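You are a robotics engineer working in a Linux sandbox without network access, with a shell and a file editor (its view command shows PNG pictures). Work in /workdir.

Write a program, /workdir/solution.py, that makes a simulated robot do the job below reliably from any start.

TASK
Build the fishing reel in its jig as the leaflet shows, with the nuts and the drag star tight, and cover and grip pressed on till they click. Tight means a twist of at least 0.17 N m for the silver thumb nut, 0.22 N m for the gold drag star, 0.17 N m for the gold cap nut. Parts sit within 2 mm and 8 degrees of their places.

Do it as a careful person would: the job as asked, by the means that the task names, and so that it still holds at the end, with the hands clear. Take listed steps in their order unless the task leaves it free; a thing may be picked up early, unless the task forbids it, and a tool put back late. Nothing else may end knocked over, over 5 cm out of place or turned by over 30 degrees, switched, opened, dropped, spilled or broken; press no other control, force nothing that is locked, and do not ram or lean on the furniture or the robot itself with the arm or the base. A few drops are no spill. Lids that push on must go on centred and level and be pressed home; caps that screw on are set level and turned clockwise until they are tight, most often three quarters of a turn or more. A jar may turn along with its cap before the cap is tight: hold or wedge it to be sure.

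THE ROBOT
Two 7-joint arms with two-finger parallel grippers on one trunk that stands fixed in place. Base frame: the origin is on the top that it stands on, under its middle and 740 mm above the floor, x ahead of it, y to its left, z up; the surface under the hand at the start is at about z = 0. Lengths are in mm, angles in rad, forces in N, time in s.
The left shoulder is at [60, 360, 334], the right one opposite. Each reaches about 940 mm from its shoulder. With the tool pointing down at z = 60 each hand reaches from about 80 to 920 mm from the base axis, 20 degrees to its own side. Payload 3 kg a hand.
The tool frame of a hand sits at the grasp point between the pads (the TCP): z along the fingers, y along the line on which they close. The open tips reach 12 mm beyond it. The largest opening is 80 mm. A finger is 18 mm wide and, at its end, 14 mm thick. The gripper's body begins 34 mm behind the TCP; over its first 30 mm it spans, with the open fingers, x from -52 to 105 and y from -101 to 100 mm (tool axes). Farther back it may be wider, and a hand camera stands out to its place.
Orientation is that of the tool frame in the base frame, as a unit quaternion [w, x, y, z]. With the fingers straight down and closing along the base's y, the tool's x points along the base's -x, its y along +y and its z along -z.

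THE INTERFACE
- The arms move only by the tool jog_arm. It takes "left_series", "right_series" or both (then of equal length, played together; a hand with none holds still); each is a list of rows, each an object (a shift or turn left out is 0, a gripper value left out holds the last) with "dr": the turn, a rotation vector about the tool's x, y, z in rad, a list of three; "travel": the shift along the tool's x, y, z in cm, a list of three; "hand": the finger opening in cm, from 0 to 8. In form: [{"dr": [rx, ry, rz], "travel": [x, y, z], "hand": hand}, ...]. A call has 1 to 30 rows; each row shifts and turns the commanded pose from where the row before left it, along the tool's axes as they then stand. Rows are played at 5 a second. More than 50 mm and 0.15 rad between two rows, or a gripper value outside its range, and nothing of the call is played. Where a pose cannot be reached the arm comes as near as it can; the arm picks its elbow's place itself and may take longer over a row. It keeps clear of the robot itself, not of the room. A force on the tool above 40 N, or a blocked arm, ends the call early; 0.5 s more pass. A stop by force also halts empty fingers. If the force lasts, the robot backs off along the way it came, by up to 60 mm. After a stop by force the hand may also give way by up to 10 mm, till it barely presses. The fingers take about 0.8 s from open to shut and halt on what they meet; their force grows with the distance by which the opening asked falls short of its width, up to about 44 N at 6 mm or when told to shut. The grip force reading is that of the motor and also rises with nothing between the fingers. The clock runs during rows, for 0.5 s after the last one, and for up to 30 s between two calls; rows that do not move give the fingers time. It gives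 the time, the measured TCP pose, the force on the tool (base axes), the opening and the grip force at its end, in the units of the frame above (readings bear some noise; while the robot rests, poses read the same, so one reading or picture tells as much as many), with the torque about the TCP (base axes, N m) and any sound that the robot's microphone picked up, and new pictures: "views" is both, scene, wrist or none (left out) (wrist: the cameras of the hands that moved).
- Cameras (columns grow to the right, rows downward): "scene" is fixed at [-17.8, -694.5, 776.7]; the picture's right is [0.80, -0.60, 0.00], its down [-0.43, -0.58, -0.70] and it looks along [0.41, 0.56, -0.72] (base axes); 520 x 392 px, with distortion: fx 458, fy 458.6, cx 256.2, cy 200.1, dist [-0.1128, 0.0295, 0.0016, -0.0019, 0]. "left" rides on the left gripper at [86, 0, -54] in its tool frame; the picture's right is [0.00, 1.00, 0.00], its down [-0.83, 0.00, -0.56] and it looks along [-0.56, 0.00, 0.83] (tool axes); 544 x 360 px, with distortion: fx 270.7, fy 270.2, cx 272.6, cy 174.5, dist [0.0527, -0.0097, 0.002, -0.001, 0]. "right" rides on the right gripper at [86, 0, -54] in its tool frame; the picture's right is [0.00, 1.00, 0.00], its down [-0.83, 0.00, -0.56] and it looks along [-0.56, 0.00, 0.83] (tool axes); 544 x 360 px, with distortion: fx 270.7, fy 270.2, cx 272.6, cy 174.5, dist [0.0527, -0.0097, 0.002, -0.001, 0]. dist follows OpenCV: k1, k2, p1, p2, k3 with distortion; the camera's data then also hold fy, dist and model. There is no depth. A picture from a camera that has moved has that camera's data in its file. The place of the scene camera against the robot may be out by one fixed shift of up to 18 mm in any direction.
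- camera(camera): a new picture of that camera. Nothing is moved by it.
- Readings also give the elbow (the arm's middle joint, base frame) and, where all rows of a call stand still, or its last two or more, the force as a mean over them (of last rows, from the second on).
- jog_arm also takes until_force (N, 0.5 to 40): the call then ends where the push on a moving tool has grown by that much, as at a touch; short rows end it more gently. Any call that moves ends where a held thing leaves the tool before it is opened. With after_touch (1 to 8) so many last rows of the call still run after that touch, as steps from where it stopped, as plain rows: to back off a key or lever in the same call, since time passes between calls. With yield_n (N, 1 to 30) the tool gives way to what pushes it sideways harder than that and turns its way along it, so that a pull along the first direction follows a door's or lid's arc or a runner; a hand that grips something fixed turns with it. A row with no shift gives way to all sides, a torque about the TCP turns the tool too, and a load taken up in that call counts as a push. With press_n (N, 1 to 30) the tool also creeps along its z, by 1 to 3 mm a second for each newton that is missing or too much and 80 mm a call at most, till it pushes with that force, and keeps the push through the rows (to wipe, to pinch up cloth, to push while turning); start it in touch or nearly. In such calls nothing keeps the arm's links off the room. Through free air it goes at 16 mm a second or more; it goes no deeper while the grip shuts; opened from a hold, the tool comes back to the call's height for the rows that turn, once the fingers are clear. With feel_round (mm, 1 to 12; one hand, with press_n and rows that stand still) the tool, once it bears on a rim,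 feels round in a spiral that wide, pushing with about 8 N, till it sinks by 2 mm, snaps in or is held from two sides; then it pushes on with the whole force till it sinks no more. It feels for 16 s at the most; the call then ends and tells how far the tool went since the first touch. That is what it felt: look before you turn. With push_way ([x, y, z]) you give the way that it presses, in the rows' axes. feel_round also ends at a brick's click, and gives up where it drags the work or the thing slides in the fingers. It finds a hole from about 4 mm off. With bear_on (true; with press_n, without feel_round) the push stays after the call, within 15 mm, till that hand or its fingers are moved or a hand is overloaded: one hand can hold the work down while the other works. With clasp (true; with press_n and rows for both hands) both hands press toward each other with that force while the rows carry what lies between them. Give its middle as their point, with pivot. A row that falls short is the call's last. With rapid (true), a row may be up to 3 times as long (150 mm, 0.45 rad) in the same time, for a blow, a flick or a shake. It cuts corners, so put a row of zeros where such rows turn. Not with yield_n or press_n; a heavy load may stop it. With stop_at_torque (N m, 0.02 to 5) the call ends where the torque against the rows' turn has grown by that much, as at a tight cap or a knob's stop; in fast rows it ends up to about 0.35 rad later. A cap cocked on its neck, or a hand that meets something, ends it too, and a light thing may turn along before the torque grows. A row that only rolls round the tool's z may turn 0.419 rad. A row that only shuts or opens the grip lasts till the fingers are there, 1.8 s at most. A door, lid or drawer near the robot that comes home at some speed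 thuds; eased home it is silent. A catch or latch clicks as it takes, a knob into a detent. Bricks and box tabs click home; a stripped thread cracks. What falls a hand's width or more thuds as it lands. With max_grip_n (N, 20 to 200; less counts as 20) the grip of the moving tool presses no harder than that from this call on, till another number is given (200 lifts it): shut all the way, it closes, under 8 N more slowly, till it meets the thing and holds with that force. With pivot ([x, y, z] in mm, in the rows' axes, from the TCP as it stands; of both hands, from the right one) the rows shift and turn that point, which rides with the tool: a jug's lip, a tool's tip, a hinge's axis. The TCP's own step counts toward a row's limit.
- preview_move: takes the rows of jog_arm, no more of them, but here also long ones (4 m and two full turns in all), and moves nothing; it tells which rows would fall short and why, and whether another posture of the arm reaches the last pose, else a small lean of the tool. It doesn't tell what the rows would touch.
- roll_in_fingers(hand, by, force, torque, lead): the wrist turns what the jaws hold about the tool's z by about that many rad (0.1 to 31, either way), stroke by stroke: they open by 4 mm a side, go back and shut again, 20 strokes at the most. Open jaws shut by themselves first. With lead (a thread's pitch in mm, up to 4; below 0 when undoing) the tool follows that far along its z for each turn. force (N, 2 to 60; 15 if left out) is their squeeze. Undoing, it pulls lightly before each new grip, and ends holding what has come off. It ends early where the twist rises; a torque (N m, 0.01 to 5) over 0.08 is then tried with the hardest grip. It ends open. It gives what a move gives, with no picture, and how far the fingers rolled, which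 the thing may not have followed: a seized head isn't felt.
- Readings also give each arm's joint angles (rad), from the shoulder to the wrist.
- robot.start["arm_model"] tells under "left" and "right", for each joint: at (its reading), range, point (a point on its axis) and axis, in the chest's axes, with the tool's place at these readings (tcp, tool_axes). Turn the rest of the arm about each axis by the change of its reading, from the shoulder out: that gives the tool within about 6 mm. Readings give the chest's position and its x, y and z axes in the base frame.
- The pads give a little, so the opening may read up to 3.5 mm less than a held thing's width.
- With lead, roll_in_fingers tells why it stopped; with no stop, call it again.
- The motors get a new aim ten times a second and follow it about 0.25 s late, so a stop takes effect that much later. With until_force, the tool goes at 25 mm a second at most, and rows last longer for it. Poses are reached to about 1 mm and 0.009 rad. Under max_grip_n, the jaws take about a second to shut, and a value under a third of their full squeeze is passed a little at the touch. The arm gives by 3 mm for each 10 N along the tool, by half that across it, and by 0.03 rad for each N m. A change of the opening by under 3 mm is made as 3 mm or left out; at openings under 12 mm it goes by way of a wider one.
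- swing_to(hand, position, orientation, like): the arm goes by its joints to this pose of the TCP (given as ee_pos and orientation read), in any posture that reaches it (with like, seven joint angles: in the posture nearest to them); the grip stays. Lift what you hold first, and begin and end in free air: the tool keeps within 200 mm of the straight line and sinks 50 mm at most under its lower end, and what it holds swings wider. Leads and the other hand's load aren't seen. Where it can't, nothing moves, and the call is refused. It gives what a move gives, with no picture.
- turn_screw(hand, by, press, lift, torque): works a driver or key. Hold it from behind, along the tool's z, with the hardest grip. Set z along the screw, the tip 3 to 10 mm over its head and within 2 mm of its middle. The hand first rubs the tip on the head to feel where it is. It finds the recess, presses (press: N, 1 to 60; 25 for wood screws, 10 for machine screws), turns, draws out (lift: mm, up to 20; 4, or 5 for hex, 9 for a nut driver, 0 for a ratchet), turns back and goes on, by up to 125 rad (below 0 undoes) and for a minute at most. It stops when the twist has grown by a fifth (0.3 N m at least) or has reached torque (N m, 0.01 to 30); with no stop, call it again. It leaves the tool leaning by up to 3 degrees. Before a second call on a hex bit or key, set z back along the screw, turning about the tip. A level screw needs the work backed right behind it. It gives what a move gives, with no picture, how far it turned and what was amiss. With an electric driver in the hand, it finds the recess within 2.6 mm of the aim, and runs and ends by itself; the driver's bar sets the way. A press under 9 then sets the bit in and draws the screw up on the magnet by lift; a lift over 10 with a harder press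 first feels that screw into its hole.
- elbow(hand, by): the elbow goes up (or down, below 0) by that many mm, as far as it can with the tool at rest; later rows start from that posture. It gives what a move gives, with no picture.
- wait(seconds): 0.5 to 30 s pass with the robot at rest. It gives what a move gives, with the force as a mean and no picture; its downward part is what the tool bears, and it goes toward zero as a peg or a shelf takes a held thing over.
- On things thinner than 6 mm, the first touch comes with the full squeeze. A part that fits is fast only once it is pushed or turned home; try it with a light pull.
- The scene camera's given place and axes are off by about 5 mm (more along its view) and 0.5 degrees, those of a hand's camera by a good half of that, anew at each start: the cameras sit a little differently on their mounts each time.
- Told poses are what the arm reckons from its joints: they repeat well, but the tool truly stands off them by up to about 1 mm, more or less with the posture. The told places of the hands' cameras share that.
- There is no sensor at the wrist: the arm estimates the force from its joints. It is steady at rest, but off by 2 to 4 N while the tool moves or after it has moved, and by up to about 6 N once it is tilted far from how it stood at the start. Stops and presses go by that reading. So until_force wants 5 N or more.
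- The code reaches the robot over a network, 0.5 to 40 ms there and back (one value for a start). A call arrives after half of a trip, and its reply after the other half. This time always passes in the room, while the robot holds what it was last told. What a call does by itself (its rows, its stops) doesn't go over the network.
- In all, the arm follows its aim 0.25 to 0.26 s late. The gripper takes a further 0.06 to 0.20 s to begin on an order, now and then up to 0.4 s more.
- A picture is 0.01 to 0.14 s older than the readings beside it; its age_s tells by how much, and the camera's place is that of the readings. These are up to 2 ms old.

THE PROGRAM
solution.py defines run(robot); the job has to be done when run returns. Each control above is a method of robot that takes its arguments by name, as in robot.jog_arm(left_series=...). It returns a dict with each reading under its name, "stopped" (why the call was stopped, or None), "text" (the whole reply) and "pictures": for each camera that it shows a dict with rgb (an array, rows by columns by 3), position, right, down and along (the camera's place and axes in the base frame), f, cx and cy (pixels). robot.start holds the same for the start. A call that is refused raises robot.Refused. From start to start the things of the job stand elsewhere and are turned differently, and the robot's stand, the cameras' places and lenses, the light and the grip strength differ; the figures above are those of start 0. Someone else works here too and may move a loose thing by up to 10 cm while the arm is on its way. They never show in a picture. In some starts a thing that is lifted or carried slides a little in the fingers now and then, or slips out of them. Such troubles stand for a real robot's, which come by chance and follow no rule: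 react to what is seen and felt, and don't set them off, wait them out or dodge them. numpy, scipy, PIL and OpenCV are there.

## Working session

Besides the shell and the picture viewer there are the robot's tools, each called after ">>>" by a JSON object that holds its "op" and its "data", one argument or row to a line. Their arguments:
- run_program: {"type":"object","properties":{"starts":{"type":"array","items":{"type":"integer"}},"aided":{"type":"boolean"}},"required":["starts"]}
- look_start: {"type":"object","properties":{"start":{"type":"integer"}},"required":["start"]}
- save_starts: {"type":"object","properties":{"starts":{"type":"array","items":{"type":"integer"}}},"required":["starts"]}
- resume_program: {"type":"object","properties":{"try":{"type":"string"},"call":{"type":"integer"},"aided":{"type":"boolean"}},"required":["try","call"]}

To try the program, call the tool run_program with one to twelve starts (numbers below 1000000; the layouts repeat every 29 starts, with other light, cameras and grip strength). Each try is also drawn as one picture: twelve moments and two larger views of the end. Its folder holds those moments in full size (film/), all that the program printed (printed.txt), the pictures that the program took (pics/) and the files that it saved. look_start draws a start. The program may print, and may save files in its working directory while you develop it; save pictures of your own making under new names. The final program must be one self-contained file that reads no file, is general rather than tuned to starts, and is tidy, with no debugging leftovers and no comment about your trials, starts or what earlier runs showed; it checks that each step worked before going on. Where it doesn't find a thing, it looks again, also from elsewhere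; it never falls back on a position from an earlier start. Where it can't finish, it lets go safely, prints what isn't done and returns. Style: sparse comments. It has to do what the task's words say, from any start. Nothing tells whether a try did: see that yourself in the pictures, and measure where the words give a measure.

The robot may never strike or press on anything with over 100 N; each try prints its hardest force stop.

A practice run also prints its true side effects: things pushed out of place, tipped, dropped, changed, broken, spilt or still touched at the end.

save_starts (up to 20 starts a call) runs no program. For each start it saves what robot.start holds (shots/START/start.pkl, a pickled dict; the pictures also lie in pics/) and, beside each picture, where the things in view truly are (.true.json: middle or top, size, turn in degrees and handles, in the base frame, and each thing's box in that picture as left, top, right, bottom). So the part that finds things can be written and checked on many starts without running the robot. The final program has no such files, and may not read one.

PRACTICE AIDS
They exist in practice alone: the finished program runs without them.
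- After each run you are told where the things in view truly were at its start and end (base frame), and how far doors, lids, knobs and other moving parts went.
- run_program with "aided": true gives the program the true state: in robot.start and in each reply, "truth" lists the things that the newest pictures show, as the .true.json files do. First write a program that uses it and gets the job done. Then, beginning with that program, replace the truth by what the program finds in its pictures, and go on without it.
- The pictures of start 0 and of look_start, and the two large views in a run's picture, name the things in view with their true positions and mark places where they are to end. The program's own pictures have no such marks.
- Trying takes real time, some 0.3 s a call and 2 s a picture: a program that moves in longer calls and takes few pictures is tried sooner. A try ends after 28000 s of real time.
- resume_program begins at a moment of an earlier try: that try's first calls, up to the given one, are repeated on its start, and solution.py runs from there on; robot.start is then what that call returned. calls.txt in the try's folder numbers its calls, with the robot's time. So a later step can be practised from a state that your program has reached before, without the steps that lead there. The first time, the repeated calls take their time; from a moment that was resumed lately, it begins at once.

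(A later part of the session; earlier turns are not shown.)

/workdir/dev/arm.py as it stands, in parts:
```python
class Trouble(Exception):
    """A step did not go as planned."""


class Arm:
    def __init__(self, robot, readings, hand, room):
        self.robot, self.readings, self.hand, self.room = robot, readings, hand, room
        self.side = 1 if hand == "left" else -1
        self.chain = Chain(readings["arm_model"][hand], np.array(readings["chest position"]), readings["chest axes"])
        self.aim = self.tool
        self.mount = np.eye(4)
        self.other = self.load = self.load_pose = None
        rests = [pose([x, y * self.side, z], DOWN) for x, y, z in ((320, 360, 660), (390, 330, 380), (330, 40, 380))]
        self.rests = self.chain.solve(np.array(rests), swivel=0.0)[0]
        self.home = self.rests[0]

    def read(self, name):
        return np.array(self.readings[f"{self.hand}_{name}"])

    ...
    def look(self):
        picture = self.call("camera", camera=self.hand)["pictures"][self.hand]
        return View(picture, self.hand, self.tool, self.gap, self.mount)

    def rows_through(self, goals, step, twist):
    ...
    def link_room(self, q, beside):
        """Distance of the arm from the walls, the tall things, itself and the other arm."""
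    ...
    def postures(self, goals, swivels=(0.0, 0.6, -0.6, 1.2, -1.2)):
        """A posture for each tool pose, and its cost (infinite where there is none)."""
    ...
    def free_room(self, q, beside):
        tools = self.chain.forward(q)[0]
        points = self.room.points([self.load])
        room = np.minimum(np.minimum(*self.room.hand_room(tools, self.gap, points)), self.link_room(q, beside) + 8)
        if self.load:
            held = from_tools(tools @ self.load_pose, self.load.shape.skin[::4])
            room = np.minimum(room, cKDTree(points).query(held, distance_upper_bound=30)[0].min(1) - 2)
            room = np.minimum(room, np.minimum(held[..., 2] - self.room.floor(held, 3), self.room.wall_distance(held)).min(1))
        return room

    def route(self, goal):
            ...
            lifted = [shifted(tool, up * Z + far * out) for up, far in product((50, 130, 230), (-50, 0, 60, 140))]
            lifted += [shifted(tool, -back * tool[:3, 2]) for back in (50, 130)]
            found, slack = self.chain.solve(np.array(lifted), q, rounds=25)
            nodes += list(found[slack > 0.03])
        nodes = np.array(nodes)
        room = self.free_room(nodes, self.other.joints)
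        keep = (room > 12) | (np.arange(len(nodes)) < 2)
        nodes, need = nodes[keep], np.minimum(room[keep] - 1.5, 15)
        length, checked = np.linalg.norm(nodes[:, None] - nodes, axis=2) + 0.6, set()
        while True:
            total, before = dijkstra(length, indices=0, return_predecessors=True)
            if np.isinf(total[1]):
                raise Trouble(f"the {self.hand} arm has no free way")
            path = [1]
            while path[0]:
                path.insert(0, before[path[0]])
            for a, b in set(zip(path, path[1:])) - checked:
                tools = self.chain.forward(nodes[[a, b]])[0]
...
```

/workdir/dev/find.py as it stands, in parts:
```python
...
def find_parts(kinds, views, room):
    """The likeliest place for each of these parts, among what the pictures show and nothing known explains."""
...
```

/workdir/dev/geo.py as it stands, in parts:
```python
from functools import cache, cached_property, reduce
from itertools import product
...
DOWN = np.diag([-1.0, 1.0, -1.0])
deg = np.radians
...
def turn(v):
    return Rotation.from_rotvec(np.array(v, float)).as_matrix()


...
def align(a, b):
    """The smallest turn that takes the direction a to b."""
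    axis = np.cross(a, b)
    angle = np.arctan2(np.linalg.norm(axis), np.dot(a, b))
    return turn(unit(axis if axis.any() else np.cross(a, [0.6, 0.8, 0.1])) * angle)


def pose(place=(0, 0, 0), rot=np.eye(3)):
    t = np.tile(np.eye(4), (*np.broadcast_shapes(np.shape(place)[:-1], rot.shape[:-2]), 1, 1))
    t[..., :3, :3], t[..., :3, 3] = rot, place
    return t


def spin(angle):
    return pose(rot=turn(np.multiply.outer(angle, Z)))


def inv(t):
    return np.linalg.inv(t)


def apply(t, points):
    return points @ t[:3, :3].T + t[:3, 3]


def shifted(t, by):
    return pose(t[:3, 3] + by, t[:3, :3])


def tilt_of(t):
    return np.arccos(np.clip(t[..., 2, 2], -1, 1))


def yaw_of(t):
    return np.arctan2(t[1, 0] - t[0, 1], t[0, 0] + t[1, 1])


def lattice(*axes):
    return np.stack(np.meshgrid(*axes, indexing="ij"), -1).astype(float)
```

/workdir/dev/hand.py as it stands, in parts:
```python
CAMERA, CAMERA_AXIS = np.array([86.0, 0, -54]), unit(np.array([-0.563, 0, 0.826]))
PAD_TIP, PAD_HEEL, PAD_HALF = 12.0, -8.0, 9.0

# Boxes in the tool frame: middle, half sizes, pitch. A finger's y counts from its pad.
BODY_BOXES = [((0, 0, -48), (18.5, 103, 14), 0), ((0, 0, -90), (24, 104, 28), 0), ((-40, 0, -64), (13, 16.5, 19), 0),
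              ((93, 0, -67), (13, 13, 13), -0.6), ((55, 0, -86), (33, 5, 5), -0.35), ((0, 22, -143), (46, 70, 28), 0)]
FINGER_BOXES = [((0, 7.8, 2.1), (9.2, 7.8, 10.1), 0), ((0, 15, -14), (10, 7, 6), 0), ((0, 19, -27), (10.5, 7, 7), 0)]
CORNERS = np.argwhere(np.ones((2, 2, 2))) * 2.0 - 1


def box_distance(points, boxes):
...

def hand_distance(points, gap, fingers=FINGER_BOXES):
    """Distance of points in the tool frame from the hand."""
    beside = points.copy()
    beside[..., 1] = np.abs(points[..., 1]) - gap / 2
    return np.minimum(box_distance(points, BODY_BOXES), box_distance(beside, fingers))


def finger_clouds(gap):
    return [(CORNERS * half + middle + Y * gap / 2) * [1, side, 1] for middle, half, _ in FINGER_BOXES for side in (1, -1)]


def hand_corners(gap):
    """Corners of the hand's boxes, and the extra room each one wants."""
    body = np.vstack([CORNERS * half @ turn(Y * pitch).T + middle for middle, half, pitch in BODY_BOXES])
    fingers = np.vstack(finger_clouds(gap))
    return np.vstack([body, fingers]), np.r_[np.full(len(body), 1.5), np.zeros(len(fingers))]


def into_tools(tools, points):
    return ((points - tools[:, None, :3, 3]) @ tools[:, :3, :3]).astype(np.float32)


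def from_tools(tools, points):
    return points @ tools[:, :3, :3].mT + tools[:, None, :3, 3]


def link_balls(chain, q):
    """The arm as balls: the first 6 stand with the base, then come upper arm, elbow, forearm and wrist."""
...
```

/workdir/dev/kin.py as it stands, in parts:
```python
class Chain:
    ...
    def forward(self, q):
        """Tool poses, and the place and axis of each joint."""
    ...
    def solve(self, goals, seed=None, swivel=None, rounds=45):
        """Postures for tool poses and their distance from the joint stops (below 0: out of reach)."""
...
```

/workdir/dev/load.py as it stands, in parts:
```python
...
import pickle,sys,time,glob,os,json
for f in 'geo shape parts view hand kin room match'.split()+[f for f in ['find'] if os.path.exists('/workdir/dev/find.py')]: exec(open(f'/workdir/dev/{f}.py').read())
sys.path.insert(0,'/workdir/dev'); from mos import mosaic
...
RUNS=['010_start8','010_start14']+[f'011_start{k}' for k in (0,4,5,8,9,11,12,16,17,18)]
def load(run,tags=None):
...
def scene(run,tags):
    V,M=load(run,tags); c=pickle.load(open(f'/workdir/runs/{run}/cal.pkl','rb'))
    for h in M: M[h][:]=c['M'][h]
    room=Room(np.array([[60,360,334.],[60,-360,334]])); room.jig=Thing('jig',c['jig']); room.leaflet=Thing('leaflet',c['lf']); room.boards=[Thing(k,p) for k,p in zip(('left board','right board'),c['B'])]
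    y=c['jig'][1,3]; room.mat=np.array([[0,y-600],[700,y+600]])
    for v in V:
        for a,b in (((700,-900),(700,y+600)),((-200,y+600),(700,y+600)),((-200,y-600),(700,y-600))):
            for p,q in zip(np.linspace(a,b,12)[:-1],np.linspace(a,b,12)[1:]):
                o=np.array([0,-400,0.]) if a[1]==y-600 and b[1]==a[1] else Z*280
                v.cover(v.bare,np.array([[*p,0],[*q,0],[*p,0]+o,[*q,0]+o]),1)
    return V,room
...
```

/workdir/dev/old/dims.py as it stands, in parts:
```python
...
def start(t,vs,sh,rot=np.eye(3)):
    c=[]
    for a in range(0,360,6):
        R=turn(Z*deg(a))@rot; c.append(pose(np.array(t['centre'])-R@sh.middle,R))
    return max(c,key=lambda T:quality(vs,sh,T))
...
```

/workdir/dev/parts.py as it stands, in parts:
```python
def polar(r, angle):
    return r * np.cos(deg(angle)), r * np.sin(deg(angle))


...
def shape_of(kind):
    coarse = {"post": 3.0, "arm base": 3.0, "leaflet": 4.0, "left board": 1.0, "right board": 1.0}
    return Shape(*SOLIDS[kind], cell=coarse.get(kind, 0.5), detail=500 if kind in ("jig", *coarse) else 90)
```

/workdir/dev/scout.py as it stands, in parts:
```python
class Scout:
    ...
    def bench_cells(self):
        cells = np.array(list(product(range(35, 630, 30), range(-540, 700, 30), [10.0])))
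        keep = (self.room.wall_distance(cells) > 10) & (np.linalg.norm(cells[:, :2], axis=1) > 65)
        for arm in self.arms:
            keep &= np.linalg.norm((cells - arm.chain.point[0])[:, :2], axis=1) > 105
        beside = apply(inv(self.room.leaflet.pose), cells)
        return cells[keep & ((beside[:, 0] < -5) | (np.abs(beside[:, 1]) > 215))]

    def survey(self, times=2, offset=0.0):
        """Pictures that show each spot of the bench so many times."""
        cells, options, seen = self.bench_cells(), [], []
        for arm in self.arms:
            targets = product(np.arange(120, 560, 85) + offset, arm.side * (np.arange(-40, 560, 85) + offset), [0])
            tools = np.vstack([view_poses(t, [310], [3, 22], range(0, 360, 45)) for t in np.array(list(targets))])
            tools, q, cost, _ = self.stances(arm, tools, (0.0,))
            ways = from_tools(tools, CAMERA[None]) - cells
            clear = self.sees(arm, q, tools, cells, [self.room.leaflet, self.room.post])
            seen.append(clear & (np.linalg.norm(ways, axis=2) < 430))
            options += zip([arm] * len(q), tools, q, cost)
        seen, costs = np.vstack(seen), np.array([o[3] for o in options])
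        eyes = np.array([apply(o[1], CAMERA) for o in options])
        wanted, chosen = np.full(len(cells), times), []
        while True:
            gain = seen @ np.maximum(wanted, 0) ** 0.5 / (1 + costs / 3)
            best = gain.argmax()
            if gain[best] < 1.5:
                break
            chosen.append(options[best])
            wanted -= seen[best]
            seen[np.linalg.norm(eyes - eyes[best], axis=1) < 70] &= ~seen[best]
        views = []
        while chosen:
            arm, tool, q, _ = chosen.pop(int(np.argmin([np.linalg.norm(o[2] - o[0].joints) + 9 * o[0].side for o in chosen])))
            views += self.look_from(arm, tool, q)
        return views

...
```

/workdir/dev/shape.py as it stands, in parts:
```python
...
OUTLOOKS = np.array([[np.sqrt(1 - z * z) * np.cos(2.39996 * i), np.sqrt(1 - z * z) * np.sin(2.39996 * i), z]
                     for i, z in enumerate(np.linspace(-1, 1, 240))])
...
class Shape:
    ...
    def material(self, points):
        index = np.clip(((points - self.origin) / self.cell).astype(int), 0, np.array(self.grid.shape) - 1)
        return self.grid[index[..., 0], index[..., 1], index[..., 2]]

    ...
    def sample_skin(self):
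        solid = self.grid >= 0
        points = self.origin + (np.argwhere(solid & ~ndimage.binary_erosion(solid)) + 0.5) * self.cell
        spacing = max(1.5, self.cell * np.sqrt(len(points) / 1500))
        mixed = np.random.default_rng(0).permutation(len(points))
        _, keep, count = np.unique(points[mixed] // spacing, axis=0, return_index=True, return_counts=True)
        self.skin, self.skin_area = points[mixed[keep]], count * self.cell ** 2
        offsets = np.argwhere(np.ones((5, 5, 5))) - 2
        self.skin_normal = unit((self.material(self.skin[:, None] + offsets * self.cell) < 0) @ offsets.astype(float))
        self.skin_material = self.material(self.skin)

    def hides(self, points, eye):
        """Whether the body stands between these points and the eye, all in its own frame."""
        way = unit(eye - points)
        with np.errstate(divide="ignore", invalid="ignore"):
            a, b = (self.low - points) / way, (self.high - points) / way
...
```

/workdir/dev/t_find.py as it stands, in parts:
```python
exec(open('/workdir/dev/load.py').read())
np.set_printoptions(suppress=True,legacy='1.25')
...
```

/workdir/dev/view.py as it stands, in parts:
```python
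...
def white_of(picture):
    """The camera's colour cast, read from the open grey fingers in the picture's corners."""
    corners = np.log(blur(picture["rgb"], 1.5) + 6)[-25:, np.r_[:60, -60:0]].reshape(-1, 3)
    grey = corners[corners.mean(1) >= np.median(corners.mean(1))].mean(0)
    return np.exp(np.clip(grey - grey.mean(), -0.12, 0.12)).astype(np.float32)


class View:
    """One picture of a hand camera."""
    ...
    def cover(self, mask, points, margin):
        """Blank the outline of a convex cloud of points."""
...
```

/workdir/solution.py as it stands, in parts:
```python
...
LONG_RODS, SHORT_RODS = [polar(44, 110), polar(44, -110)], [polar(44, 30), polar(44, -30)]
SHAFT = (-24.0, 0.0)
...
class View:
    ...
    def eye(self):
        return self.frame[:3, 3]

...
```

```bash
cd /workdir
cp /tmp/t16.py dev/t_find.py; cat dev/find.py dev/room.py
```

```text
FLAT = np.array([1, 1, 0, 0, 0, 0.01])


def total(shape, places, views):
    return tally(shape, places, views)[0]


def find_fixture(kind, xs, ys, yaws, views, stance=np.eye(4)):
    shape, grid = shape_of(kind), lattice(xs, ys, deg(yaws)).reshape(-1, 3)
    places = pose(grid * [1, 1, 0]) @ spin(grid[:, 2]) @ stance
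    place, _ = climb(lambda p: total(shape, p, views), places, np.zeros(3), 10 * FLAT, 14)
    return Thing(kind, refine(shape, place, views, 8 * FLAT, (8, 8, 6, 6, 4, 3, 2, 1.5), 0.7))


def quality(thing, views):
    """How well the pictures bear the thing out, and in how many of them it shows."""
    evidence, most, shown = tally(thing.shape, thing.pose[None], views)[:, 0]
    return evidence / max(most, 1), shown


def sharpness(shape, place, views):
    """How closely the model's edges lie on those of the pictures."""
    terms = [edge_terms(shape, place, view, 1.5) for view in views]
    return sum(t[2].sum() for t in terms) / max(sum(t[4].sum() for t in terms), 1)


def calibrate(jig, views):
    """Fit the jig and the place of one hand's camera to each other."""
    mount, fits = views[0].mount, []

    def for_mounts(mounts):
        return sum(match(jig.shape, view.frame @ inv(view.told @ mounts) @ place, view)[0] for view in views)

    for quarter in range(4):
        place, mount[:] = jig.pose @ spin(quarter * np.pi / 2), np.eye(4)
        for size in (1, 0.5):
            place = climb(lambda p: total(jig.shape, p, views), place[None], np.zeros(3), 3 * size * FLAT, 6)[0]
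            mount[:] = climb(for_mounts, mount[None].copy(), np.zeros(3), size * np.array([2, 2, 3, 0.004, 0.004, 0.004]), 6)[0]
        place = refine(jig.shape, place, views, 3 * FLAT, (4, 3, 3, 2, 2, 1.5, 1.5, 1.5), 0.3, (3, 3, 5, 0.01, 0.01, 0.01))
        fits.append((sharpness(jig.shape, place, views), place, mount.copy()))
    fit, jig.pose, mount[:] = max(fits, key=lambda f: f[0])
    return fit


def guesses(shape, usual, views, room, count):
    """Random resting places that put a point of the body on a pixel of its material."""
    downs = shape.rests[RANDOM.integers(len(shape.rests), size=count)]
    downs[:count // 2] = usual
    stood = unit(np.cross(downs, -Z) + 1e-6 * X) * np.arccos(-downs[:, 2:])
    leans = RANDOM.normal(size=(count, 3)) * [0.25, 0.25, 0] * RANDOM.integers(2, size=(count, 1))
    rots = turn(leans) @ turn(RANDOM.uniform(0, 7, (count, 1)) * Z) @ turn(stood)
    picks = RANDOM.integers(len(shape.skin), size=(count, 24))
    picks = picks[np.arange(count), np.minimum(shape.skin_normal[picks] @ rots[:, 2, :, None], 0.6).argmax(1)[:, 0]]
    spots, lowest = (rots @ shape.skin[picks, :, None])[..., 0], (rots[:, 2] @ shape.corners.T).min(1)
    places = []
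    for material in np.unique(shape.skin_material):
        found = [np.argwhere((view.evidence[..., 2 * material] > 20) & (view.free > 0)) for view in views]
        owner, pixels = np.repeat(np.arange(len(views)), [len(f) for f in found]), np.vstack(found)[:, ::-1]
        ours = np.flatnonzero(shape.skin_material[picks] == material)
        drawn = RANDOM.integers(max(len(pixels), 1), size=len(ours))
        for k in np.unique(owner[drawn] if len(pixels) else []):
            which, eye, rays = ours[owner[drawn] == k], views[k].eye, views[k].rays(pixels[drawn[owner[drawn] == k]])
            height = points = spots[which, 2] - lowest[which]
            for _ in range(2):
                points = eye + rays * ((height - eye[2]) / np.minimum(rays[:, 2], -0.1))[:, None]
                height = spots[which, 2] - lowest[which] + room.floor(points) + RANDOM.exponential(2, len(which))
            places.append(pose(points - spots[which], rots[which])[room.on_bench(points)])
    return np.vstack(places + [np.zeros((0, 4, 4))])


def merit(kind, places, views, room):
    """The pictures' evidence for each place, less a share where the body would float, sink or lean."""
    shape = shape_of(kind)
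    corners = from_tools(places, shape.corners[::max(1, len(shape.corners) // 30)])
    gap = (corners[..., 2] - room.floor(corners, -3)).min(1)
    lean = np.arccos(np.clip((-places[:, 2, :3] @ np.vstack([shape.rests, -Z]).T).max(1), -1, 1))
    doubt = 0.03 * np.maximum(-gap - 1, 0) + 0.01 * np.maximum(gap - 1, 0) + lean * shape.high[2] / 250
    doubt += 0.02 * np.minimum(tilt_of(places), 1.5) + ~room.on_bench(places[:, :3, 3])
    for seat in room.seats(kind):
        doubt[(np.linalg.norm(places[:, :3, 3] - seat, axis=1) < 4) & (tilt_of(places) < 0.15)] = -0.1
    evidence, most, shown = tally(shape, places, views)
    return (evidence - doubt * most) / (shown + 0.7)


def settle(kind, place, views, slack=0.4):
    """Fit a loose part's edges; one that all but rests on a face is set square on it."""
    shape = shape_of(kind)
    place = refine(shape, place, views, (2, 2, 2, 0.15, 0.15, 0.15), slack=slack)
    down = max(np.vstack([shape.rests, -Z]), key=lambda d: -place[2, :3] @ d)
    if (-place[2, :3] @ down) > np.cos(min(0.1, 1.6 / shape.radius)) and np.abs(down).max() > 0.999:
        middle = apply(place, shape.middle)
        square = pose(middle, align(place[:3, :3] @ down, -Z)) @ pose(-middle) @ place
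        return refine(shape, square, views, (1, 1, 1, 0, 0, 0.1), (2, 1.5, 1.5), slack)
    return place


def candidates(kind, views, room, number):
    shape, found = shape_of(kind), []
    places = np.vstack([guesses(shape, X if kind == "foot" else -Z, views, room, 4000), pose(room.seats(kind))])
    middles = from_tools(places, shape.middle[None])[:, 0]
    scores = merit(kind, places, views, room)
    for _ in range(number):
        if not (scores > 0).any():
            break
        close = np.linalg.norm(middles - middles[scores.argmax()], axis=1) < max(16, 0.7 * shape.radius)
        own = [view for view in views if view.frames(middles[scores.argmax()], shape.radius)]
        spread, fits = np.repeat([2 + shape.radius / 12, 0.25], 3), []
        for group in (close & (tilt_of(places) < 0.8), close & (tilt_of(places) >= 0.8)):
            if group.any():
                fits.append(climb(lambda p: merit(kind, p, own, room), places[group], shape.middle, spread, 12))
        for place, score in fits:
            if score > 0.7 * max(f[1] for f in fits):
                place = settle(kind, place, own)
                found.append(Thing(kind, place, merit(kind, place[None], own, room)[0] * (0.3 + sharpness(shape, place, own))))
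        scores[close] = -np.inf
    return found


def find_parts(kinds, views, room):
    """The likeliest place for each of these parts, among what the pictures show and nothing known explains."""
    for view in views:
        view.screen(room.things())
    found = [thing for kind in set(kinds) for thing in candidates(kind, views, room, 2 if kind in LARGE else 6)]
    found, sites = sorted(found, key=lambda t: -t.score), []
    table = np.zeros((len(kinds), len(found) + len(kinds)))
    picks = {}
    for thing in found:
        site = next((i for i, other in enumerate(sites) if thing.meets(other)), len(sites))
        sites += [thing] * (site == len(sites))
        for row in np.flatnonzero(np.array(kinds) == thing.kind):
            if thing.score > table[row, site]:
                table[row, site], picks[row, site] = thing.score, thing
    return [picks[pair] for pair in zip(*linear_sum_assignment(-table)) if pair in picks]
class Thing:
    def __init__(self, kind, place, score=0.0):
        self.kind, self.shape, self.pose, self.score = kind, shape_of(kind), place, score
        self.fitted = False

    @property
    def middle(self):
        return apply(self.pose, self.shape.middle)

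    @property
    def points(self):
        return apply(self.pose, self.shape.skin)

    def meets(self, other):
        """Whether a good part of either body lies within the other's outline."""
        return any((apply(inv(b.pose), a.points[::5]) @ b.shape.facets[:, :3].T + b.shape.facets[:, 3] < 3).all(1).mean() > 0.3
                   for a, b in ((self, other), (other, self)) if np.linalg.norm(a.middle - b.middle) < 90)


class Room:
    """What is known to stand on the bench."""

    def __init__(self, shoulders):
        self.jig = self.leaflet = None
        self.boards, self.parts = [], []
        self.trunk = [Thing("post", pose()), *(Thing("arm base", pose(p * [1, 1, 0])) for p in shoulders)]
        self.mat = np.array([[0.0, -500], [630, 590]])

    def things(self, without=()):
        return [t for t in (self.jig, self.leaflet, *self.trunk, *self.boards, *self.parts) if t and t not in without]

    def seats(self, kind):
        board, spots = SEATS.get(kind, (0, []))
        return apply(self.boards[board].pose, np.reshape(spots, (-1, 3)))

    def floor(self, points, margin=0.0):
        """Height of the flat top under each point."""
        height = np.zeros(points.shape[:-1])
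        for slab in filter(None, (*self.boards, self.jig)):
            corner = slab.shape.clouds[0].max(0)
            over = (np.abs(apply(inv(slab.pose), points)[..., :2]) < corner[:2] + margin).all(-1)
            height = np.where(over, np.maximum(height, corner[2] + slab.pose[2, 3]), height)
        return height

    def wall_distance(self, points):
        return (self.mat[1] - points[..., :2]).min(-1)

    def on_bench(self, points):
        return ((points[..., :2] > self.mat[0]) & (points[..., :2] < self.mat[1])).all(-1)

    def points(self, without=()):
        clouds = []
        for thing in self.things(without):
            shape = thing.shape
            clouds.append(thing.points[shape.skin[:, 2] > shape.clouds[0][:, 2].max() + 1] if shape.slab else thing.points)
        return np.vstack(clouds)

    def hand_room(self, tools, gap, points, cap=25.0):
        """For each tool pose: the hand's distance from things and walls, and its height over the flat tops."""
        corners, extra = hand_corners(gap)
        corners = from_tools(tools, corners)
        over = (corners[..., 2] - self.floor(corners, 2.5) - extra).min(1)
        room = np.minimum(self.wall_distance(corners).min(1) - 3, cap)
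        for i in range(0, len(tools), 24):
            box = corners[i:i + 24].reshape(-1, 3)
            near = points[((points > box.min(0) - cap) & (points < box.max(0) + cap)).all(1)]
            if len(near):
                room[i:i + 24] = np.minimum(room[i:i + 24], hand_distance(into_tools(tools[i:i + 24], near), gap).min(1))
        return room, over
```

```bash
cd /workdir/dev; cat > room.py <<'E'
class Thing:
    def __init__(self, kind, place, score=0.0):
        self.kind, self.shape, self.pose, self.score = kind, shape_of(kind), place, score
        self.views, self.moves = [], 0

    @property
    def middle(self):
        return apply(self.pose, self.shape.middle)

    @property
    def points(self):
        return apply(self.pose, self.shape.shell)

    def meets(self, other):
        """Whether a good part of either body lies within the other's outline."""
        return any((apply(inv(b.pose) @ a.pose, a.shape.skin[::5]) @ b.shape.facets[:, :3].T + b.shape.facets[:, 3] < 3)
                   .all(1).mean() > 0.3 for a, b in ((self, other), (other, self)) if np.linalg.norm(a.middle - b.middle) < 90)


class Room:
    """What is known to stand on the bench."""

    def __init__(self):
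        self.jig = self.leaflet = None
        self.trunk, self.boards, self.parts, self.built = [Thing("post", pose())], [], [], []
        self.mat = np.array([[0.0, -500], [630, 590]])

    def things(self, without=()):
        return [t for t in (self.jig, self.leaflet, *self.trunk, *self.boards, *self.parts, *self.built)
                if t and t not in without]

    def seats(self, kind):
        board, spots = SEATS.get(kind, (0, []))
        return apply(self.boards[board].pose, np.reshape(spots, (-1, 3)))

    def floor(self, points, margin=0.0):
        """Height of the flat top under each point."""
        height = np.zeros(points.shape[:-1])
        for slab in filter(None, (*self.boards, self.jig)):
            corner = slab.shape.clouds[0].max(0)
            over = (np.abs(apply(inv(slab.pose), points)[..., :2]) < corner[:2] + margin).all(-1)
            height = np.where(over, np.maximum(height, corner[2]), height)
        return height

    def plain_floor(self, thing):
        """The height on which a thing must rest squarely, if it has nothing to lean on."""
        for seat in self.seats(thing.kind):
            if np.linalg.norm(thing.pose[:3, 3] - seat) < 3 and not any(thing.touches(t) for t in self.parts if t is not thing):
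                return seat[2]
        heights = np.r_[self.floor(thing.points, 2), self.floor(thing.points, -2)]
        if np.ptp(heights) == 0 and not any(thing.touches(t) for t in self.things([thing])):
            return heights[0]

    def wall_distance(self, points):
        return (self.mat[1] - points[..., :2]).min(-1)

    def on_bench(self, points):
        return ((points[..., :2] > self.mat[0]) & (points[..., :2] < self.mat[1])).all(-1)

    def points(self, without=()):
        return np.vstack([thing.points for thing in self.things(without)])

    def hand_room(self, tools, gap, points, cap=20.0):
        """For each tool pose: the hand's distance from things and walls, and its height over the flat tops."""
        room, over = np.full((2, len(tools)), cap)
        for boxes, corners, spare in ((BODY_BOXES, BODY_CORNERS, 2), (FINGER_BOXES, np.vstack(finger_clouds(gap)), 0)):
            corners = from_tools(tools, corners)
            over = np.minimum(over, (corners[..., 2] - self.floor(corners, 2)).min(1) - spare)
            room = np.minimum(room, self.wall_distance(corners).min(1) - 5)
            for i in range(0, len(tools), 16):
                box = corners[i:i + 16].reshape(-1, 3)
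                near = points[((points > box.min(0) - cap) & (points < box.max(0) + cap)).all(1)]
                if len(near):
                    near = into_tools(tools[i:i + 16], near[::3] if spare else near)
                    if not spare:
                        near[..., 1] = np.abs(near[..., 1]) - gap / 2
                    room[i:i + 16] = np.minimum(room[i:i + 16], box_distance(near, boxes).min(1) - spare)
        return room, over
E
python3 - <<'E'
s=open('room.py').read()
s=s.replace('''    def meets(self''','''    def touches(self, other):
        return (np.linalg.norm(self.middle - other.middle) < self.shape.radius + other.shape.radius + 3
                and cKDTree(other.points).query(self.points[::2], distance_upper_bound=3.5)[0].min() < 3.5)

    def meets(self''')
open('room.py','w').write(s)
s=open('shape.py').read()
s=s.replace('''        self.skin_material = self.material(self.skin)
''','''        self.skin_material = self.material(self.skin)
        rims = self.point[self.sharp & ~self.inner]
        shell = np.vstack([rims[np.unique(rims // (4 * self.cell), axis=0, return_index=True)[1]],
                           self.skin[np.unique(self.skin // 3.5, axis=0, return_index=True)[1]]])
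        self.shell = shell[shell[:, 2] > self.clouds[0][:, 2].max() + 1] if self.slab else shell
''')
open('shape.py','w').write(s)
s=open('hand.py').read()
i=s.index('def hand_corners'); j=s.index('def into_tools')
s=s[:i]+s[j:]
s=s.replace("CORNERS = np.argwhere(np.ones((2, 2, 2))) * 2.0 - 1\n","CORNERS = np.argwhere(np.ones((2, 2, 2))) * 2.0 - 1\nBODY_CORNERS = np.vstack([CORNERS * half @ turn(Y * pitch).T + middle for middle, half, pitch in BODY_BOXES])\n")
s=s.replace("def hand_distance(points, gap, fingers=FINGER_BOXES):","def hand_distance(points, gap):").replace("box_distance(beside, fingers)","box_distance(beside, FINGER_BOXES)")
s=s.replace("PAD_TIP, PAD_HEEL, PAD_HALF = 12.0, -8.0, 9.0\n","")
open('hand.py','w').write(s)
s=open('geo.py').read()
s=s.replace("from functools","from collections import namedtuple\nfrom functools")
s=s.replace("return pose(t[:3, 3] + by, t[:3, :3])","return pose(t[..., :3, 3] + by, t[..., :3, :3])")
open('geo.py','w').write(s)
E
cat > steps.py <<'E'
# A line along which the pads may close on a part, and the directions from which they may do so.
Site = namedtuple("Site", "at width low high azimuths cost", defaults=((0,), 0.0))
AROUND, ACROSS = tuple(range(0, 360, 20)), (0, 180)
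SITES = {
    "bush": [Site((0, 0), 22, 6.2, 15.7)],
    "spool": [Site((0, 0), 6.2, 72, 91), Site((0, 0), 71, 65, 67, cost=3)],
    "pillar": [Site((0, 0), 13, 40, 64)],
    "foot": [Site((0, 0), 57, 40, 64, ACROSS), *(Site(at, 13, 44, 64, AROUND, 4) for at in TUBES)],
    "head plate": [Site(SHAFT, 12, 25, 57, AROUND)],
    "nut": [Site((0, 0), 25, 4, 14)],
    "gear": [Site((0, 0), 34, 0, 10)],
    "pinion": [Site((0, 0), 13.6, 0, 12)],
    "black washer": [Site((0, 0), 30, 0, 2.5)],
    "steel washer": [Site((0, 0), 30, 0, 3)],
    "sleeve": [Site((0, 0), 18, 2, 17)],
    "cover": [Site((0, 0), 43, 5, 25, ACROSS), Site((0, 0), 43, 5, 25, (20, 160, 200, 340), 1)],
    "star": [Site((7, 0), 52, 2, 10.7, ACROSS)],
    "crank": [*(Site((x, 0), 18, 0, 8, ACROSS, abs(x - 14) / 15) for x in (14, 0, 32)), Site(PIN, 5.6, 10, 29, AROUND, 5)],
    "cap": [Site((0, 0), 24.8, 0, 10.3)],
    "grip": [Site((0, 0), 26.8, 8, 28)],
}
SPINS = {"foot": 1, "head plate": 1, "cover": 1, "crank": 1, "star": 5}
REVERSIBLE = ("pillar", "foot", "gear", "pinion", "black washer", "steel washer")

# The leaflet's steps. Heights are over the bench: where the part ends, and where it first meets its host.
Step = namedtuple("Step", "kind host at seat entry lean drop finish", defaults=(0, 0, None))
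STEPS = [
    Step("bush", "jig", (0, 0), 20.8, 27, 5),
    Step("spool", "bush", (0, 0), 23, 36.5, 15),
    Step("foot", "jig", (polar(44, 30)[0], 0), 27, 97.5, 45, 45),
    *(Step("pillar", "jig", at, 27, 110, 15, 25) for at in LONG_RODS),
    Step("head plate", "jig", (0, 0), 91, 115, 15),
    *(Step("nut", "jig", at, 100, 110, finish="screw") for at in LONG_RODS),
    Step("pinion", "head plate", (0, 0), 100, 115, 30, 3),
    Step("gear", "head plate", SHAFT, 100, 149, 30, 20),
    Step("black washer", "head plate", SHAFT, 110, 149, 30, 15),
    Step("steel washer", "head plate", SHAFT, 112.5, 149, 30, 15),
    Step("black washer", "head plate", SHAFT, 115.5, 149, 30, 15),
    Step("sleeve", "head plate", SHAFT, 118, 149, 30, 10),
    Step("cover", "head plate", SHAFT, 100, 113, 30, finish="click"),
    Step("star", "head plate", SHAFT, 135, 149, finish="screw"),
    Step("crank", "head plate", SHAFT, 149, 156.5, 15),
    Step("cap", "head plate", SHAFT, 157, 165.6, finish="screw"),
    Step("grip", "crank", PIN, 157, 178.5, finish="click"),
]


def usual_down(kind):
    return X if kind == "foot" else -Z


@cache
def twins(kind, spins=None):
    """The turns of a part's own frame that leave it looking the same."""
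    turns = spin(np.linspace(0, 2 * np.pi, spins or SPINS.get(kind, 36), endpoint=False))
    flip = pose(Z * shape_of(kind).high[2], turn(X * np.pi))
    return np.vstack([turns, flip @ turns]) if kind in REVERSIBLE else turns
E
cat > plan.py <<'E'
Plan = namedtuple("Plan", "cost arm width gap pick pick_joints goal drop hold")
RISES = np.array([0, 3, 6, 10, 14, 18, 23, 28, 34, 41, 50, 62, 76, 92, 110.0])
HOVER, STROKE = 45.0, deg(90)


@cache
def holds_of(kind, site, lean):
    """The site's frames, and the ways to set the leaning pads on it: cost, tool pose, and the frames that allow it."""
    frames = pose([*site.at, 0]) @ spin(deg(site.azimuths))
    offsets = lattice(np.arange(-9, 10, 3), [0], np.arange(site.low - 10, site.high + 13, 1.5)).reshape(-1, 3)
    tools = pose(offsets, turn(Y * deg(lean)) @ DOWN)
    line = into_tools(tools, np.arange(site.low + 0.25, site.high, 0.5)[:, None] * Z)
    touch = (np.abs(line[..., 0]) < 7.5) & (np.abs(line[..., 2] - 2) < 9.6)
    share = np.minimum(touch.sum(1) / 2 / min(site.high - site.low, 15), 1)
    middle = (line * touch[..., None]).sum(1) / np.maximum(touch.sum(1), 1)[:, None]
    costs = site.cost + 3 * (1 - share) + 0.08 * np.abs(middle[:, 0]) + 0.04 * np.abs(middle[:, 2] - 2)
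    holds = []
    for i in sorted(np.flatnonzero(share > 0.4), key=lambda i: costs[i]):
        fits = hand_distance(into_tools(frames @ tools[i], shape_of(kind).shell), site.width + 4).min(1) > 1.4
        holds += [(costs[i], tools[i], fits)] * bool(fits.any())
    return frames, holds


def squeeze_cost(room, over):
    return np.where((room > 0.8) & (over > 0.3), 0.5 * np.maximum(0, 4 - room) ** 1.5 + np.maximum(0, 2 - over), np.inf)


class Planner:
    """Finds an arm and a hold with which a part can be both picked up and set down."""

    def __init__(self, arms, room):
        self.arms, self.room = arms, room

    def reach(self, arm, tools, rise, roll=0.0):
        """Postures for the tool poses from which the arm can rise and roll on, and their costs."""
        flat = tools.reshape(-1, 4, 4)
        q, cost = np.zeros((len(flat), 7)), np.full(len(flat), np.inf)
        ok = (flat[:, 2, 2] < -0.5) & (np.linalg.norm(flat[:, :3, 3] - arm.chain.point[0], axis=1) < 900)
        if ok.any():
            q[ok], cost[ok] = arm.postures(flat[ok])
        for goals in (shifted(flat, Z * rise), flat @ spin(roll))[:1 + bool(roll)]:
            ok = np.isfinite(cost)
            if ok.any():
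                there, slack = arm.chain.solve(goals[ok], q[ok], rounds=16)
                fine = (slack > 0.05) & (arm.link_room(there, arm.other.home) > 2)
                cost[ok] += np.where(fine, 4 * np.maximum(0, 0.25 - slack), np.inf)
        return q.reshape(*tools.shape[:-2], 7), cost.reshape(tools.shape[:-2])

    def swept(self, tools, gap, points, rises):
        """The cost of each tool pose at each rise, for a hand that comes straight down to it."""
        room, over = self.room.hand_room(shifted(tools[:, None], rises[:, None] * Z).reshape(-1, 4, 4), gap, points, 6.0)
        room = np.minimum.accumulate(room.reshape(len(tools), -1)[:, ::-1], 1)[:, ::-1]
        return squeeze_cost(room, over.reshape(room.shape))

    def pick_costs(self, tools, width, part, others):
        gaps = np.minimum(width + np.array([14, 7]), 80)
        costs = [self.swept(tools, gap, np.vstack([others, part.points]), np.array([0, 12, 27, HOVER]))[:, 0] for gap in gaps]
        shut = self.swept(tools, width, others, np.zeros(1))[:, 0]
        return np.min(costs, 0) + shut / 2, gaps[np.argmin(costs, 0)]

    def place_costs(self, tools, width, others, drop, roll):
        costs = self.swept(tools, min(width + 6, 80), others, RISES) + np.where(RISES <= drop, 0.06 * RISES, np.inf)
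        for angle in np.linspace(0, roll, 4)[1:] if roll else ():
            costs[:, 0] = np.maximum(costs[:, 0], self.swept(tools @ spin(angle), width + 6, others, RISES[:1])[:, 0])
        return costs.min(1), RISES[costs.argmin(1)]

    def plan(self, part, goals, lean=0, drop=0, rise=HOVER, roll=0.0, limit=np.inf):
        """The best way to bring the part to one of the goals, or None."""
        starts, best = part.pose @ twins(part.kind), None
        others = self.room.points([part])
        ends = [others[cKDTree(places[:, :3, 3]).query(others)[0] < 260] for places in (starts, goals)]
        leans = [0] if roll else range(-180, 180, 15)
        for price, site, slant in sorted((site.cost + abs(slant - lean) / 20, site, slant) for site in SITES[part.kind] for slant in leans):
            frames = pose([*site.at, 0]) @ spin(deg(site.azimuths))
            sides = [places[:, None] @ frames for places in (starts, goals)]
            rough = [side @ pose(Z * site.high, turn(Y * deg(slant)) @ DOWN) for side in sides]
            if price >= limit or not ((rough[0][..., 2, 2] < -0.5).any(0) & (rough[1][..., 2, 2] < -0.5).any(0)).any():
                continue
            joints, picks = zip(*(self.reach(arm, rough[0], HOVER) for arm in self.arms))
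            picks = np.array(picks)
            places = np.array([self.reach(arm, rough[1], rise, roll)[1] if np.isfinite(costs).any()
                               else np.full(rough[1].shape[:2], np.inf) for arm, costs in zip(self.arms, picks)])
            for cost, hold, fits in holds_of(part.kind, site, slant)[1]:
                cost += price - site.cost
                if roll and hold[0, 3]:
                    continue
                up, down = picks + np.where(fits, 0, np.inf), places.copy()
                gap, fall = np.zeros(up.shape[1:]), np.zeros(down.shape[1:])
                use = (cost + down + up.min(1, keepdims=True) < limit).any(0)
                down[:, ~use] = np.inf
                if use.any():
                    extra, fall[use] = self.place_costs(sides[1][use] @ hold, site.width, ends[1], drop, roll)
                    down[:, use] += extra
                use = (cost + up + down.min(1, keepdims=True) < limit).any(0)
                if not use.any():
                    continue
                extra, gap[use] = self.pick_costs(sides[0][use] @ hold, site.width, part, ends[0])
                up[:, use] += extra
                up[:, ~use] = np.inf
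                totals = cost + up.min(1) + down.min(1)
                a, f = np.unravel_index(totals.argmin(), totals.shape)
                if totals[a, f] < limit:
                    s, g = up[a, :, f].argmin(), down[a, :, f].argmin()
                    best = Plan(totals[a, f], self.arms[a], site.width, gap[s, f], sides[0][s, f] @ hold, joints[a][s, f],
                                goals[g], fall[g, f], frames[f] @ hold)
                    limit = best.cost - 0.15
        return best

    def spots(self, part, count=3):
        """Level free places in good reach of both arms."""
        cells = lattice(np.arange(150, 520, 15), self.room.jig.pose[1, 3] + np.arange(-360, 361, 15), [0]).reshape(-1, 3)
        size = np.linalg.norm(part.shape.high[:2] - part.shape.middle[:2]) + 6
        cells[:, 2] = self.room.floor(cells, size)
        points = self.room.points([part])
        free = cKDTree(points[points[:, 2] < 110, :2]).query(cells[:, :2])[0] - size
        reach = np.array([np.linalg.norm((cells - arm.chain.point[0])[:, :2], axis=1) for arm in self.arms])
        worth = np.minimum(free, 60) - 0.3 * np.maximum(0, 350 - reach.min(0)) - 0.05 * np.maximum(0, reach.max(0) - 550)
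        worth[(cells[:, 2] != self.room.floor(cells, -size)) | (cells[:, 2] > 10) | (free < 10)] = -np.inf
        spots = []
        while len(spots) < count and np.isfinite(worth).any():
            spots.append(cells[worth.argmax()])
            worth[np.linalg.norm(cells - spots[-1], axis=1) < 90] = -np.inf
        return np.array(spots)

    def rest_goals(self, part, down):
        rots = spin(deg(np.arange(0, 360, 30))) @ pose(rot=align(down, -Z))
        lift = Z * (part.shape.corners @ down).max() - rots[:, :3, :3] @ part.shape.middle * [1, 1, 0]
        goals = shifted(rots, self.spots(part)[:, None] + lift).reshape(-1, 4, 4)
        return goals if abs(down[2]) > 0.9 or part.kind in SPINS else (goals[:, None] @ twins(part.kind, 2)).reshape(-1, 4, 4)
E
python3 - <<'E'
s=open('/workdir/dev/arm.py').read()
s=s.replace('''        self.mount = np.eye(4)
''','''        self.mount, self.white = np.eye(4), white_of(readings["pictures"][hand])
        room.trunk.append(Thing("arm base", pose(self.chain.point[0] * [1, 1, 0])))
''')
s=s.replace('''        return View(picture, self.hand, self.tool, self.gap, self.mount)
''','''        view = View(picture, self.hand, self.tool, self.gap, self.mount, self.white)
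        clouds = [apply(self.tool, cloud) for cloud in finger_clouds(self.gap)] + [apply(self.other.tool, BODY_CORNERS)]
        for arm, count in ((self, 13), (self.other, 19)):
            _, balls, radii = link_balls(arm.chain, arm.joints)
            clouds += [ball + radius * OUTLOOKS[::5] for ball, radius in zip(balls[0, 1:count], radii[1:])]
        for cloud in clouds:
            view.cover(view.bare, cloud, 3)
        return view
''')
s=s.replace("self.load.shape.skin[::4]","self.load.shape.shell[::3]")
s=s.replace('''        length, checked = np.linalg.norm(nodes[:, None] - nodes, axis=2) + 0.6, set()
''','''        tools = self.chain.forward(nodes)[0]
        lowest = from_tools(tools @ self.load_pose, self.load.shape.corners)[..., 2].min(1) if self.load else np.inf
        depth = np.clip(CLUTTER - np.minimum(tools[:, 2, 3] - 15, lowest), 0, 30)
        across = np.linalg.norm(tools[:, None, :2, 3] - tools[:, :2, 3], axis=2)
        length, checked = np.linalg.norm(nodes[:, None] - nodes, axis=2) + 0.6 + across * (depth[:, None] + depth) / 2500, set()
''')
s=s.replace('class Trouble','CLUTTER = 110.0\n\n\nclass Trouble')
open('/workdir/dev/arm.py','w').write(s)
s=open('/workdir/dev/scout.py').read()
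s=s.replace("[self.room.leaflet, self.room.post]","[self.room.leaflet, *self.room.trunk]")
s=s.replace('''        beside = apply(inv(self.room.leaflet.pose), cells)
        return cells[keep & ((beside[:, 0] < -5) | (np.abs(beside[:, 1]) > 215))]''','''        beside = apply(inv(self.room.leaflet.pose), cells)
        return cells[keep & self.room.on_bench(cells) & ((beside[:, 0] < -5) | (np.abs(beside[:, 2]) > 215))]''')
s=s.replace("range(-540, 700, 30)","range(-570, 700, 30)")
open('/workdir/dev/scout.py','w').write(s)
s=open('/workdir/dev/load.py').read()
s=s.replace("for f in 'geo shape parts view hand kin room match'.split()+[f for f in ['find'] if os.path.exists('/workdir/dev/find.py')]:","for f in 'geo shape parts steps view hand kin room arm match find scout plan'.split():")
s=s.replace("room=Room(np.array([[60,360,334.],[60,-360,334]]));","room=Room(); st=pickle.load(open(f'/workdir/shots/{run.split(\"start\")[1]}/start.pkl','rb')); room.arms=[Arm(None,st,h,room) for h in('left','right')]; room.arms[0].other,room.arms[1].other=room.arms[::-1];")
open('/workdir/dev/load.py','w').write(s)
E
cat > /tmp/t19.py <<'E'
exec(open('/workdir/dev/load.py').read())
np.set_printoptions(suppress=True,legacy='1.25')
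for run in [RUNS[int(a)] for a in sys.argv[1:]]:
    V,room=scene(run,['survey']); f=f'/workdir/runs/{run}/parts.pkl'
    if not os.path.exists(f):
        for kinds in [[k] for k in LARGE]+[SMALL]: room.parts+=find_parts(kinds,V,room)
        pickle.dump([(p.kind,p.pose) for p in room.parts],open(f,'wb'))
    room.parts=[Thing(*p) for p in pickle.load(open(f,'rb'))]; P=Planner(room.arms,room); print(run)
    for p in room.parts:
        h=room.plain_floor(p)
        if h is not None and tilt_of(p.pose)<.4: p.pose=pose([*p.pose[:2,3],h])@spin(yaw_of(p.pose))
    for st in STEPS:
        t0=time.time(); part=next(p for p in room.parts if p.kind==st.kind); at=st.at if st.kind!='grip' else (37,0)
        goal=room.jig.pose@pose([*at,st.seat]); goals=goal@twins(st.kind,36 if st.finish=='screw' else None)
        pl=P.plan(part,goals,st.lean,st.drop,st.entry-st.seat+20,STROKE*(st.finish=='screw'),8); how='direct'
        if not pl: pl=P.plan(part,P.rest_goals(part,usual_down(st.kind)),drop=3); how='REGRASP'
        print('  ',st.kind,part.middle.round(),round(np.degrees(tilt_of(part.pose))),how,pl and (round(pl.cost,1),pl.arm.hand,'gap',pl.gap-pl.width,'drop',pl.drop,'hold',pl.hold[:3,3].round(1),'lean',round(np.degrees(np.arcsin(pl.hold[2,0]))),'head',round(np.degrees(np.arctan2(*(pl.goal@pl.hold)[1::-1,0])))),round(time.time()-t0,1),flush=True)
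        room.parts.remove(part); room.built.append(Thing(st.kind,goal))
E
export OMP_NUM_THREADS=1 OPENBLAS_NUM_THREADS=1; timeout 560 python3 /tmp/t19.py 2 > /tmp/a.txt 2>&1 & timeout 560 python3 /tmp/t19.py 4 > /tmp/b.txt 2>&1; wait; cat /tmp/a.txt /tmp/b.txt
```

```text
011_start0
   bush [ 209. -129.    8.] 0 REGRASP (0.0, 'left', 'gap', 14.0, 'drop', 0.0, 'hold', array([ 0. ,  0. , 14.2]), 'lean', 0, 'head', -150) 23.7
   spool [347. 353.  56.] 0 direct (0.2, 'right', 'gap', 14.0, 'drop', 0.0, 'hold', array([ 0. ,  0. , 87.5]), 'lean', 15, 'head', 180) 0.5
   foot [231. 446.  14.] 90 REGRASP (7.3, 'left', 'gap', 14.0, 'drop', 0.0, 'hold', array([-3.,  0., 48.]), 'lean', -75, 'head', -150) 13.1
   pillar [266. 254.  42.] 0 direct (0.7, 'right', 'gap', 14.0, 'drop', 3.0, 'hold', array([ 6.,  0., 51.]), 'lean', 15, 'head', -70) 1.8
   pillar [262. 200.  42.] 0 direct (0.8, 'right', 'gap', 14.0, 'drop', 6.0, 'hold', array([-3.,  0., 60.]), 'lean', 15, 'head', -110) 1.8
   head plate [381. 200.  47.] 0 direct (0.0, 'left', 'gap', 14.0, 'drop', 0.0, 'hold', array([-25. ,   0. ,  46.5]), 'lean', 15, 'head', -120) 0.6
   nut [457. 399.  17.] 7 REGRASP (0.2, 'left', 'gap', 14.0, 'drop', 0.0, 'hold', array([ 0.,  0., 15.]), 'lean', 0, 'head', -90) 1.1
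   nut [220. 289.   9.] 16 REGRASP (1.4, 'right', 'gap', 14.0, 'drop', 3.0, 'hold', array([ 3.,  0., 15.]), 'lean', -15, 'head', 30) 2.6
   pinion [ 322. -321.   16.] 0 direct (1.9, 'left', 'gap', 14.000000000000002, 'drop', 3.0, 'hold', array([ 0.,  0., 17.]), 'lean', 30, 'head', -160) 9.3
   gear [  64. -143.    5.] 0 direct (3.4, 'left', 'gap', 14.0, 'drop', 6.0, 'hold', array([ 3.,  0., 17.]), 'lean', 45, 'head', 50) 22.9
   black washer [ 351. -279.   19.] 0 direct (1.1, 'left', 'gap', 14.0, 'drop', 10.0, 'hold', array([3. , 0. , 9.5]), 'lean', 30, 'head', -130) 5.2
   steel washer [ 351. -209.   20.] 0 direct (0.8, 'left', 'gap', 14.0, 'drop', 6.0, 'hold', array([6. , 0. , 9.5]), 'lean', 30, 'head', -140) 3.3
   black washer [ 351. -139.   19.] 0 direct (0.9, 'left', 'gap', 14.0, 'drop', 6.0, 'hold', array([3. , 0. , 9.5]), 'lean', 30, 'head', -150) 4.0
   sleeve [ 503. -337.    8.] 0 direct (1.7, 'left', 'gap', 14.0, 'drop', 0.0, 'hold', array([ 0. ,  0. , 20.5]), 'lean', 30, 'head', 180) 2.3
   cover [ 413. -251.   22.] 0 direct (3.8, 'right', 'gap', 14.0, 'drop', 0.0, 'hold', array([-6.,  0., 28.]), 'lean', 30, 'head', 0) 6.8
   star [ 285. -423.   16.] 0 direct (1.9, 'right', 'gap', 14.0, 'drop', 0.0, 'hold', array([ 7. ,  0. , 14.5]), 'lean', 0, 'head', -130) 1.1
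   crank [ 421. -356.   32.] 10 direct (3.0, 'right', 'gap', 14.0, 'drop', 0.0, 'hold', array([35.,  0., 11.]), 'lean', 15, 'head', 180) 5.0
   cap [ 233. -306.   12.] 25 REGRASP (2.3, 'left', 'gap', 13.999999999999996, 'drop', 3.0, 'hold', array([ 0. ,  0. , 15.5]), 'lean', -15, 'head', 0) 6.3
   grip [345. -88.  16.] 56 direct (0.8, 'left', 'gap', 13.999999999999996, 'drop', 0.0, 'hold', array([ 0.,  0., 19.]), 'lean', -15, 'head', 180) 7.0
011_start5
   bush [195. 231.   8.] 0 REGRASP (0.0, 'right', 'gap', 14.0, 'drop', 0.0, 'hold', array([ 0. ,  0. , 14.2]), 'lean', 0, 'head', 180) 23.6
   spool [506. 364.  46.] 0 direct (0.2, 'left', 'gap', 14.0, 'drop', 0.0, 'hold', array([ 0. ,  0. , 87.5]), 'lean', 15, 'head', -180) 0.4
   foot [133. 474.  14.] 90 REGRASP (9.6, 'left', 'gap', 14.0, 'drop', 3.0, 'hold', array([ -8.5, -25.1,  52. ]), 'lean', -45, 'head', -161) 20.6
   pillar [283. 205.  42.] 0 direct (0.7, 'right', 'gap', 14.0, 'drop', 3.0, 'hold', array([ 6.,  0., 51.]), 'lean', 15, 'head', -70) 2.0
   pillar [283. 260.  42.] 0 direct (0.8, 'right', 'gap', 14.0, 'drop', 6.0, 'hold', array([-3.,  0., 60.]), 'lean', 15, 'head', -110) 1.9
   head plate [421. 185.  47.] 0 direct (0.2, 'left', 'gap', 14.0, 'drop', 0.0, 'hold', array([-25.,   0.,  45.]), 'lean', 15, 'head', -120) 0.5
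   nut [388. 333.  17.] 0 direct (0.8, 'right', 'gap', 14.0, 'drop', 0.0, 'hold', array([ 0.,  0., 15.]), 'lean', 0, 'head', -60) 0.9
   nut [237. 153.  12.] 53 REGRASP (0.6, 'right', 'gap', 14.0, 'drop', 0.0, 'hold', array([-6.,  0., 15.]), 'lean', 0, 'head', 180) 3.0
   pinion [ 434. -277.   16.] 0 direct (1.9, 'left', 'gap', 14.000000000000002, 'drop', 3.0, 'hold', array([ 0.,  0., 17.]), 'lean', 30, 'head', -160) 9.8
   gear [ 493. -310.    5.] 0 direct (3.1, 'left', 'gap', 14.0, 'drop', 18.0, 'hold', array([ 0.,  0., 17.]), 'lean', 30, 'head', -180) 23.1
   black washer [ 350. -140.   19.] 0 direct (1.1, 'left', 'gap', 14.0, 'drop', 10.0, 'hold', array([3. , 0. , 9.5]), 'lean', 30, 'head', -130) 5.8
   steel washer [ 350. -210.   20.] 0 direct (0.8, 'left', 'gap', 14.0, 'drop', 6.0, 'hold', array([6. , 0. , 9.5]), 'lean', 30, 'head', -140) 3.4
   black washer [ 350. -280.   19.] 0 direct (0.9, 'left', 'gap', 14.0, 'drop', 6.0, 'hold', array([3. , 0. , 9.5]), 'lean', 30, 'head', -150) 3.9
   sleeve [ 402. -433.   17.] 31 direct (1.7, 'right', 'gap', 14.0, 'drop', 0.0, 'hold', array([ 0. ,  0. , 20.5]), 'lean', 30, 'head', -180) 1.2
   cover [422.  36.  13.] 0 direct (7.0, 'right', 'gap', 14.0, 'drop', 0.0, 'hold', array([ 0.,  0., 31.]), 'lean', 30, 'head', 20) 9.8
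   star [ 277. -215.   16.] 0 direct (0.6, 'left', 'gap', 14.0, 'drop', 0.0, 'hold', array([ 7. ,  0. , 14.5]), 'lean', 0, 'head', -180) 1.4
   crank [ 282. -413.   26.] 0 direct (1.7, 'left', 'gap', 14.0, 'drop', 0.0, 'hold', array([11. ,  0. , 15.5]), 'lean', 15, 'head', -180) 2.1
   cap [414. -26.   7.] 0 direct (1.9, 'right', 'gap', 13.999999999999996, 'drop', 0.0, 'hold', array([ 0. ,  0. , 15.5]), 'lean', 0, 'head', -160) 1.2
   grip [ 158. -282.   16.] 0 direct (2.4, 'left', 'gap', 13.999999999999996, 'drop', 0.0, 'hold', array([ 0. ,  0. , 17.5]), 'lean', -30, 'head', -150) 1.8
```

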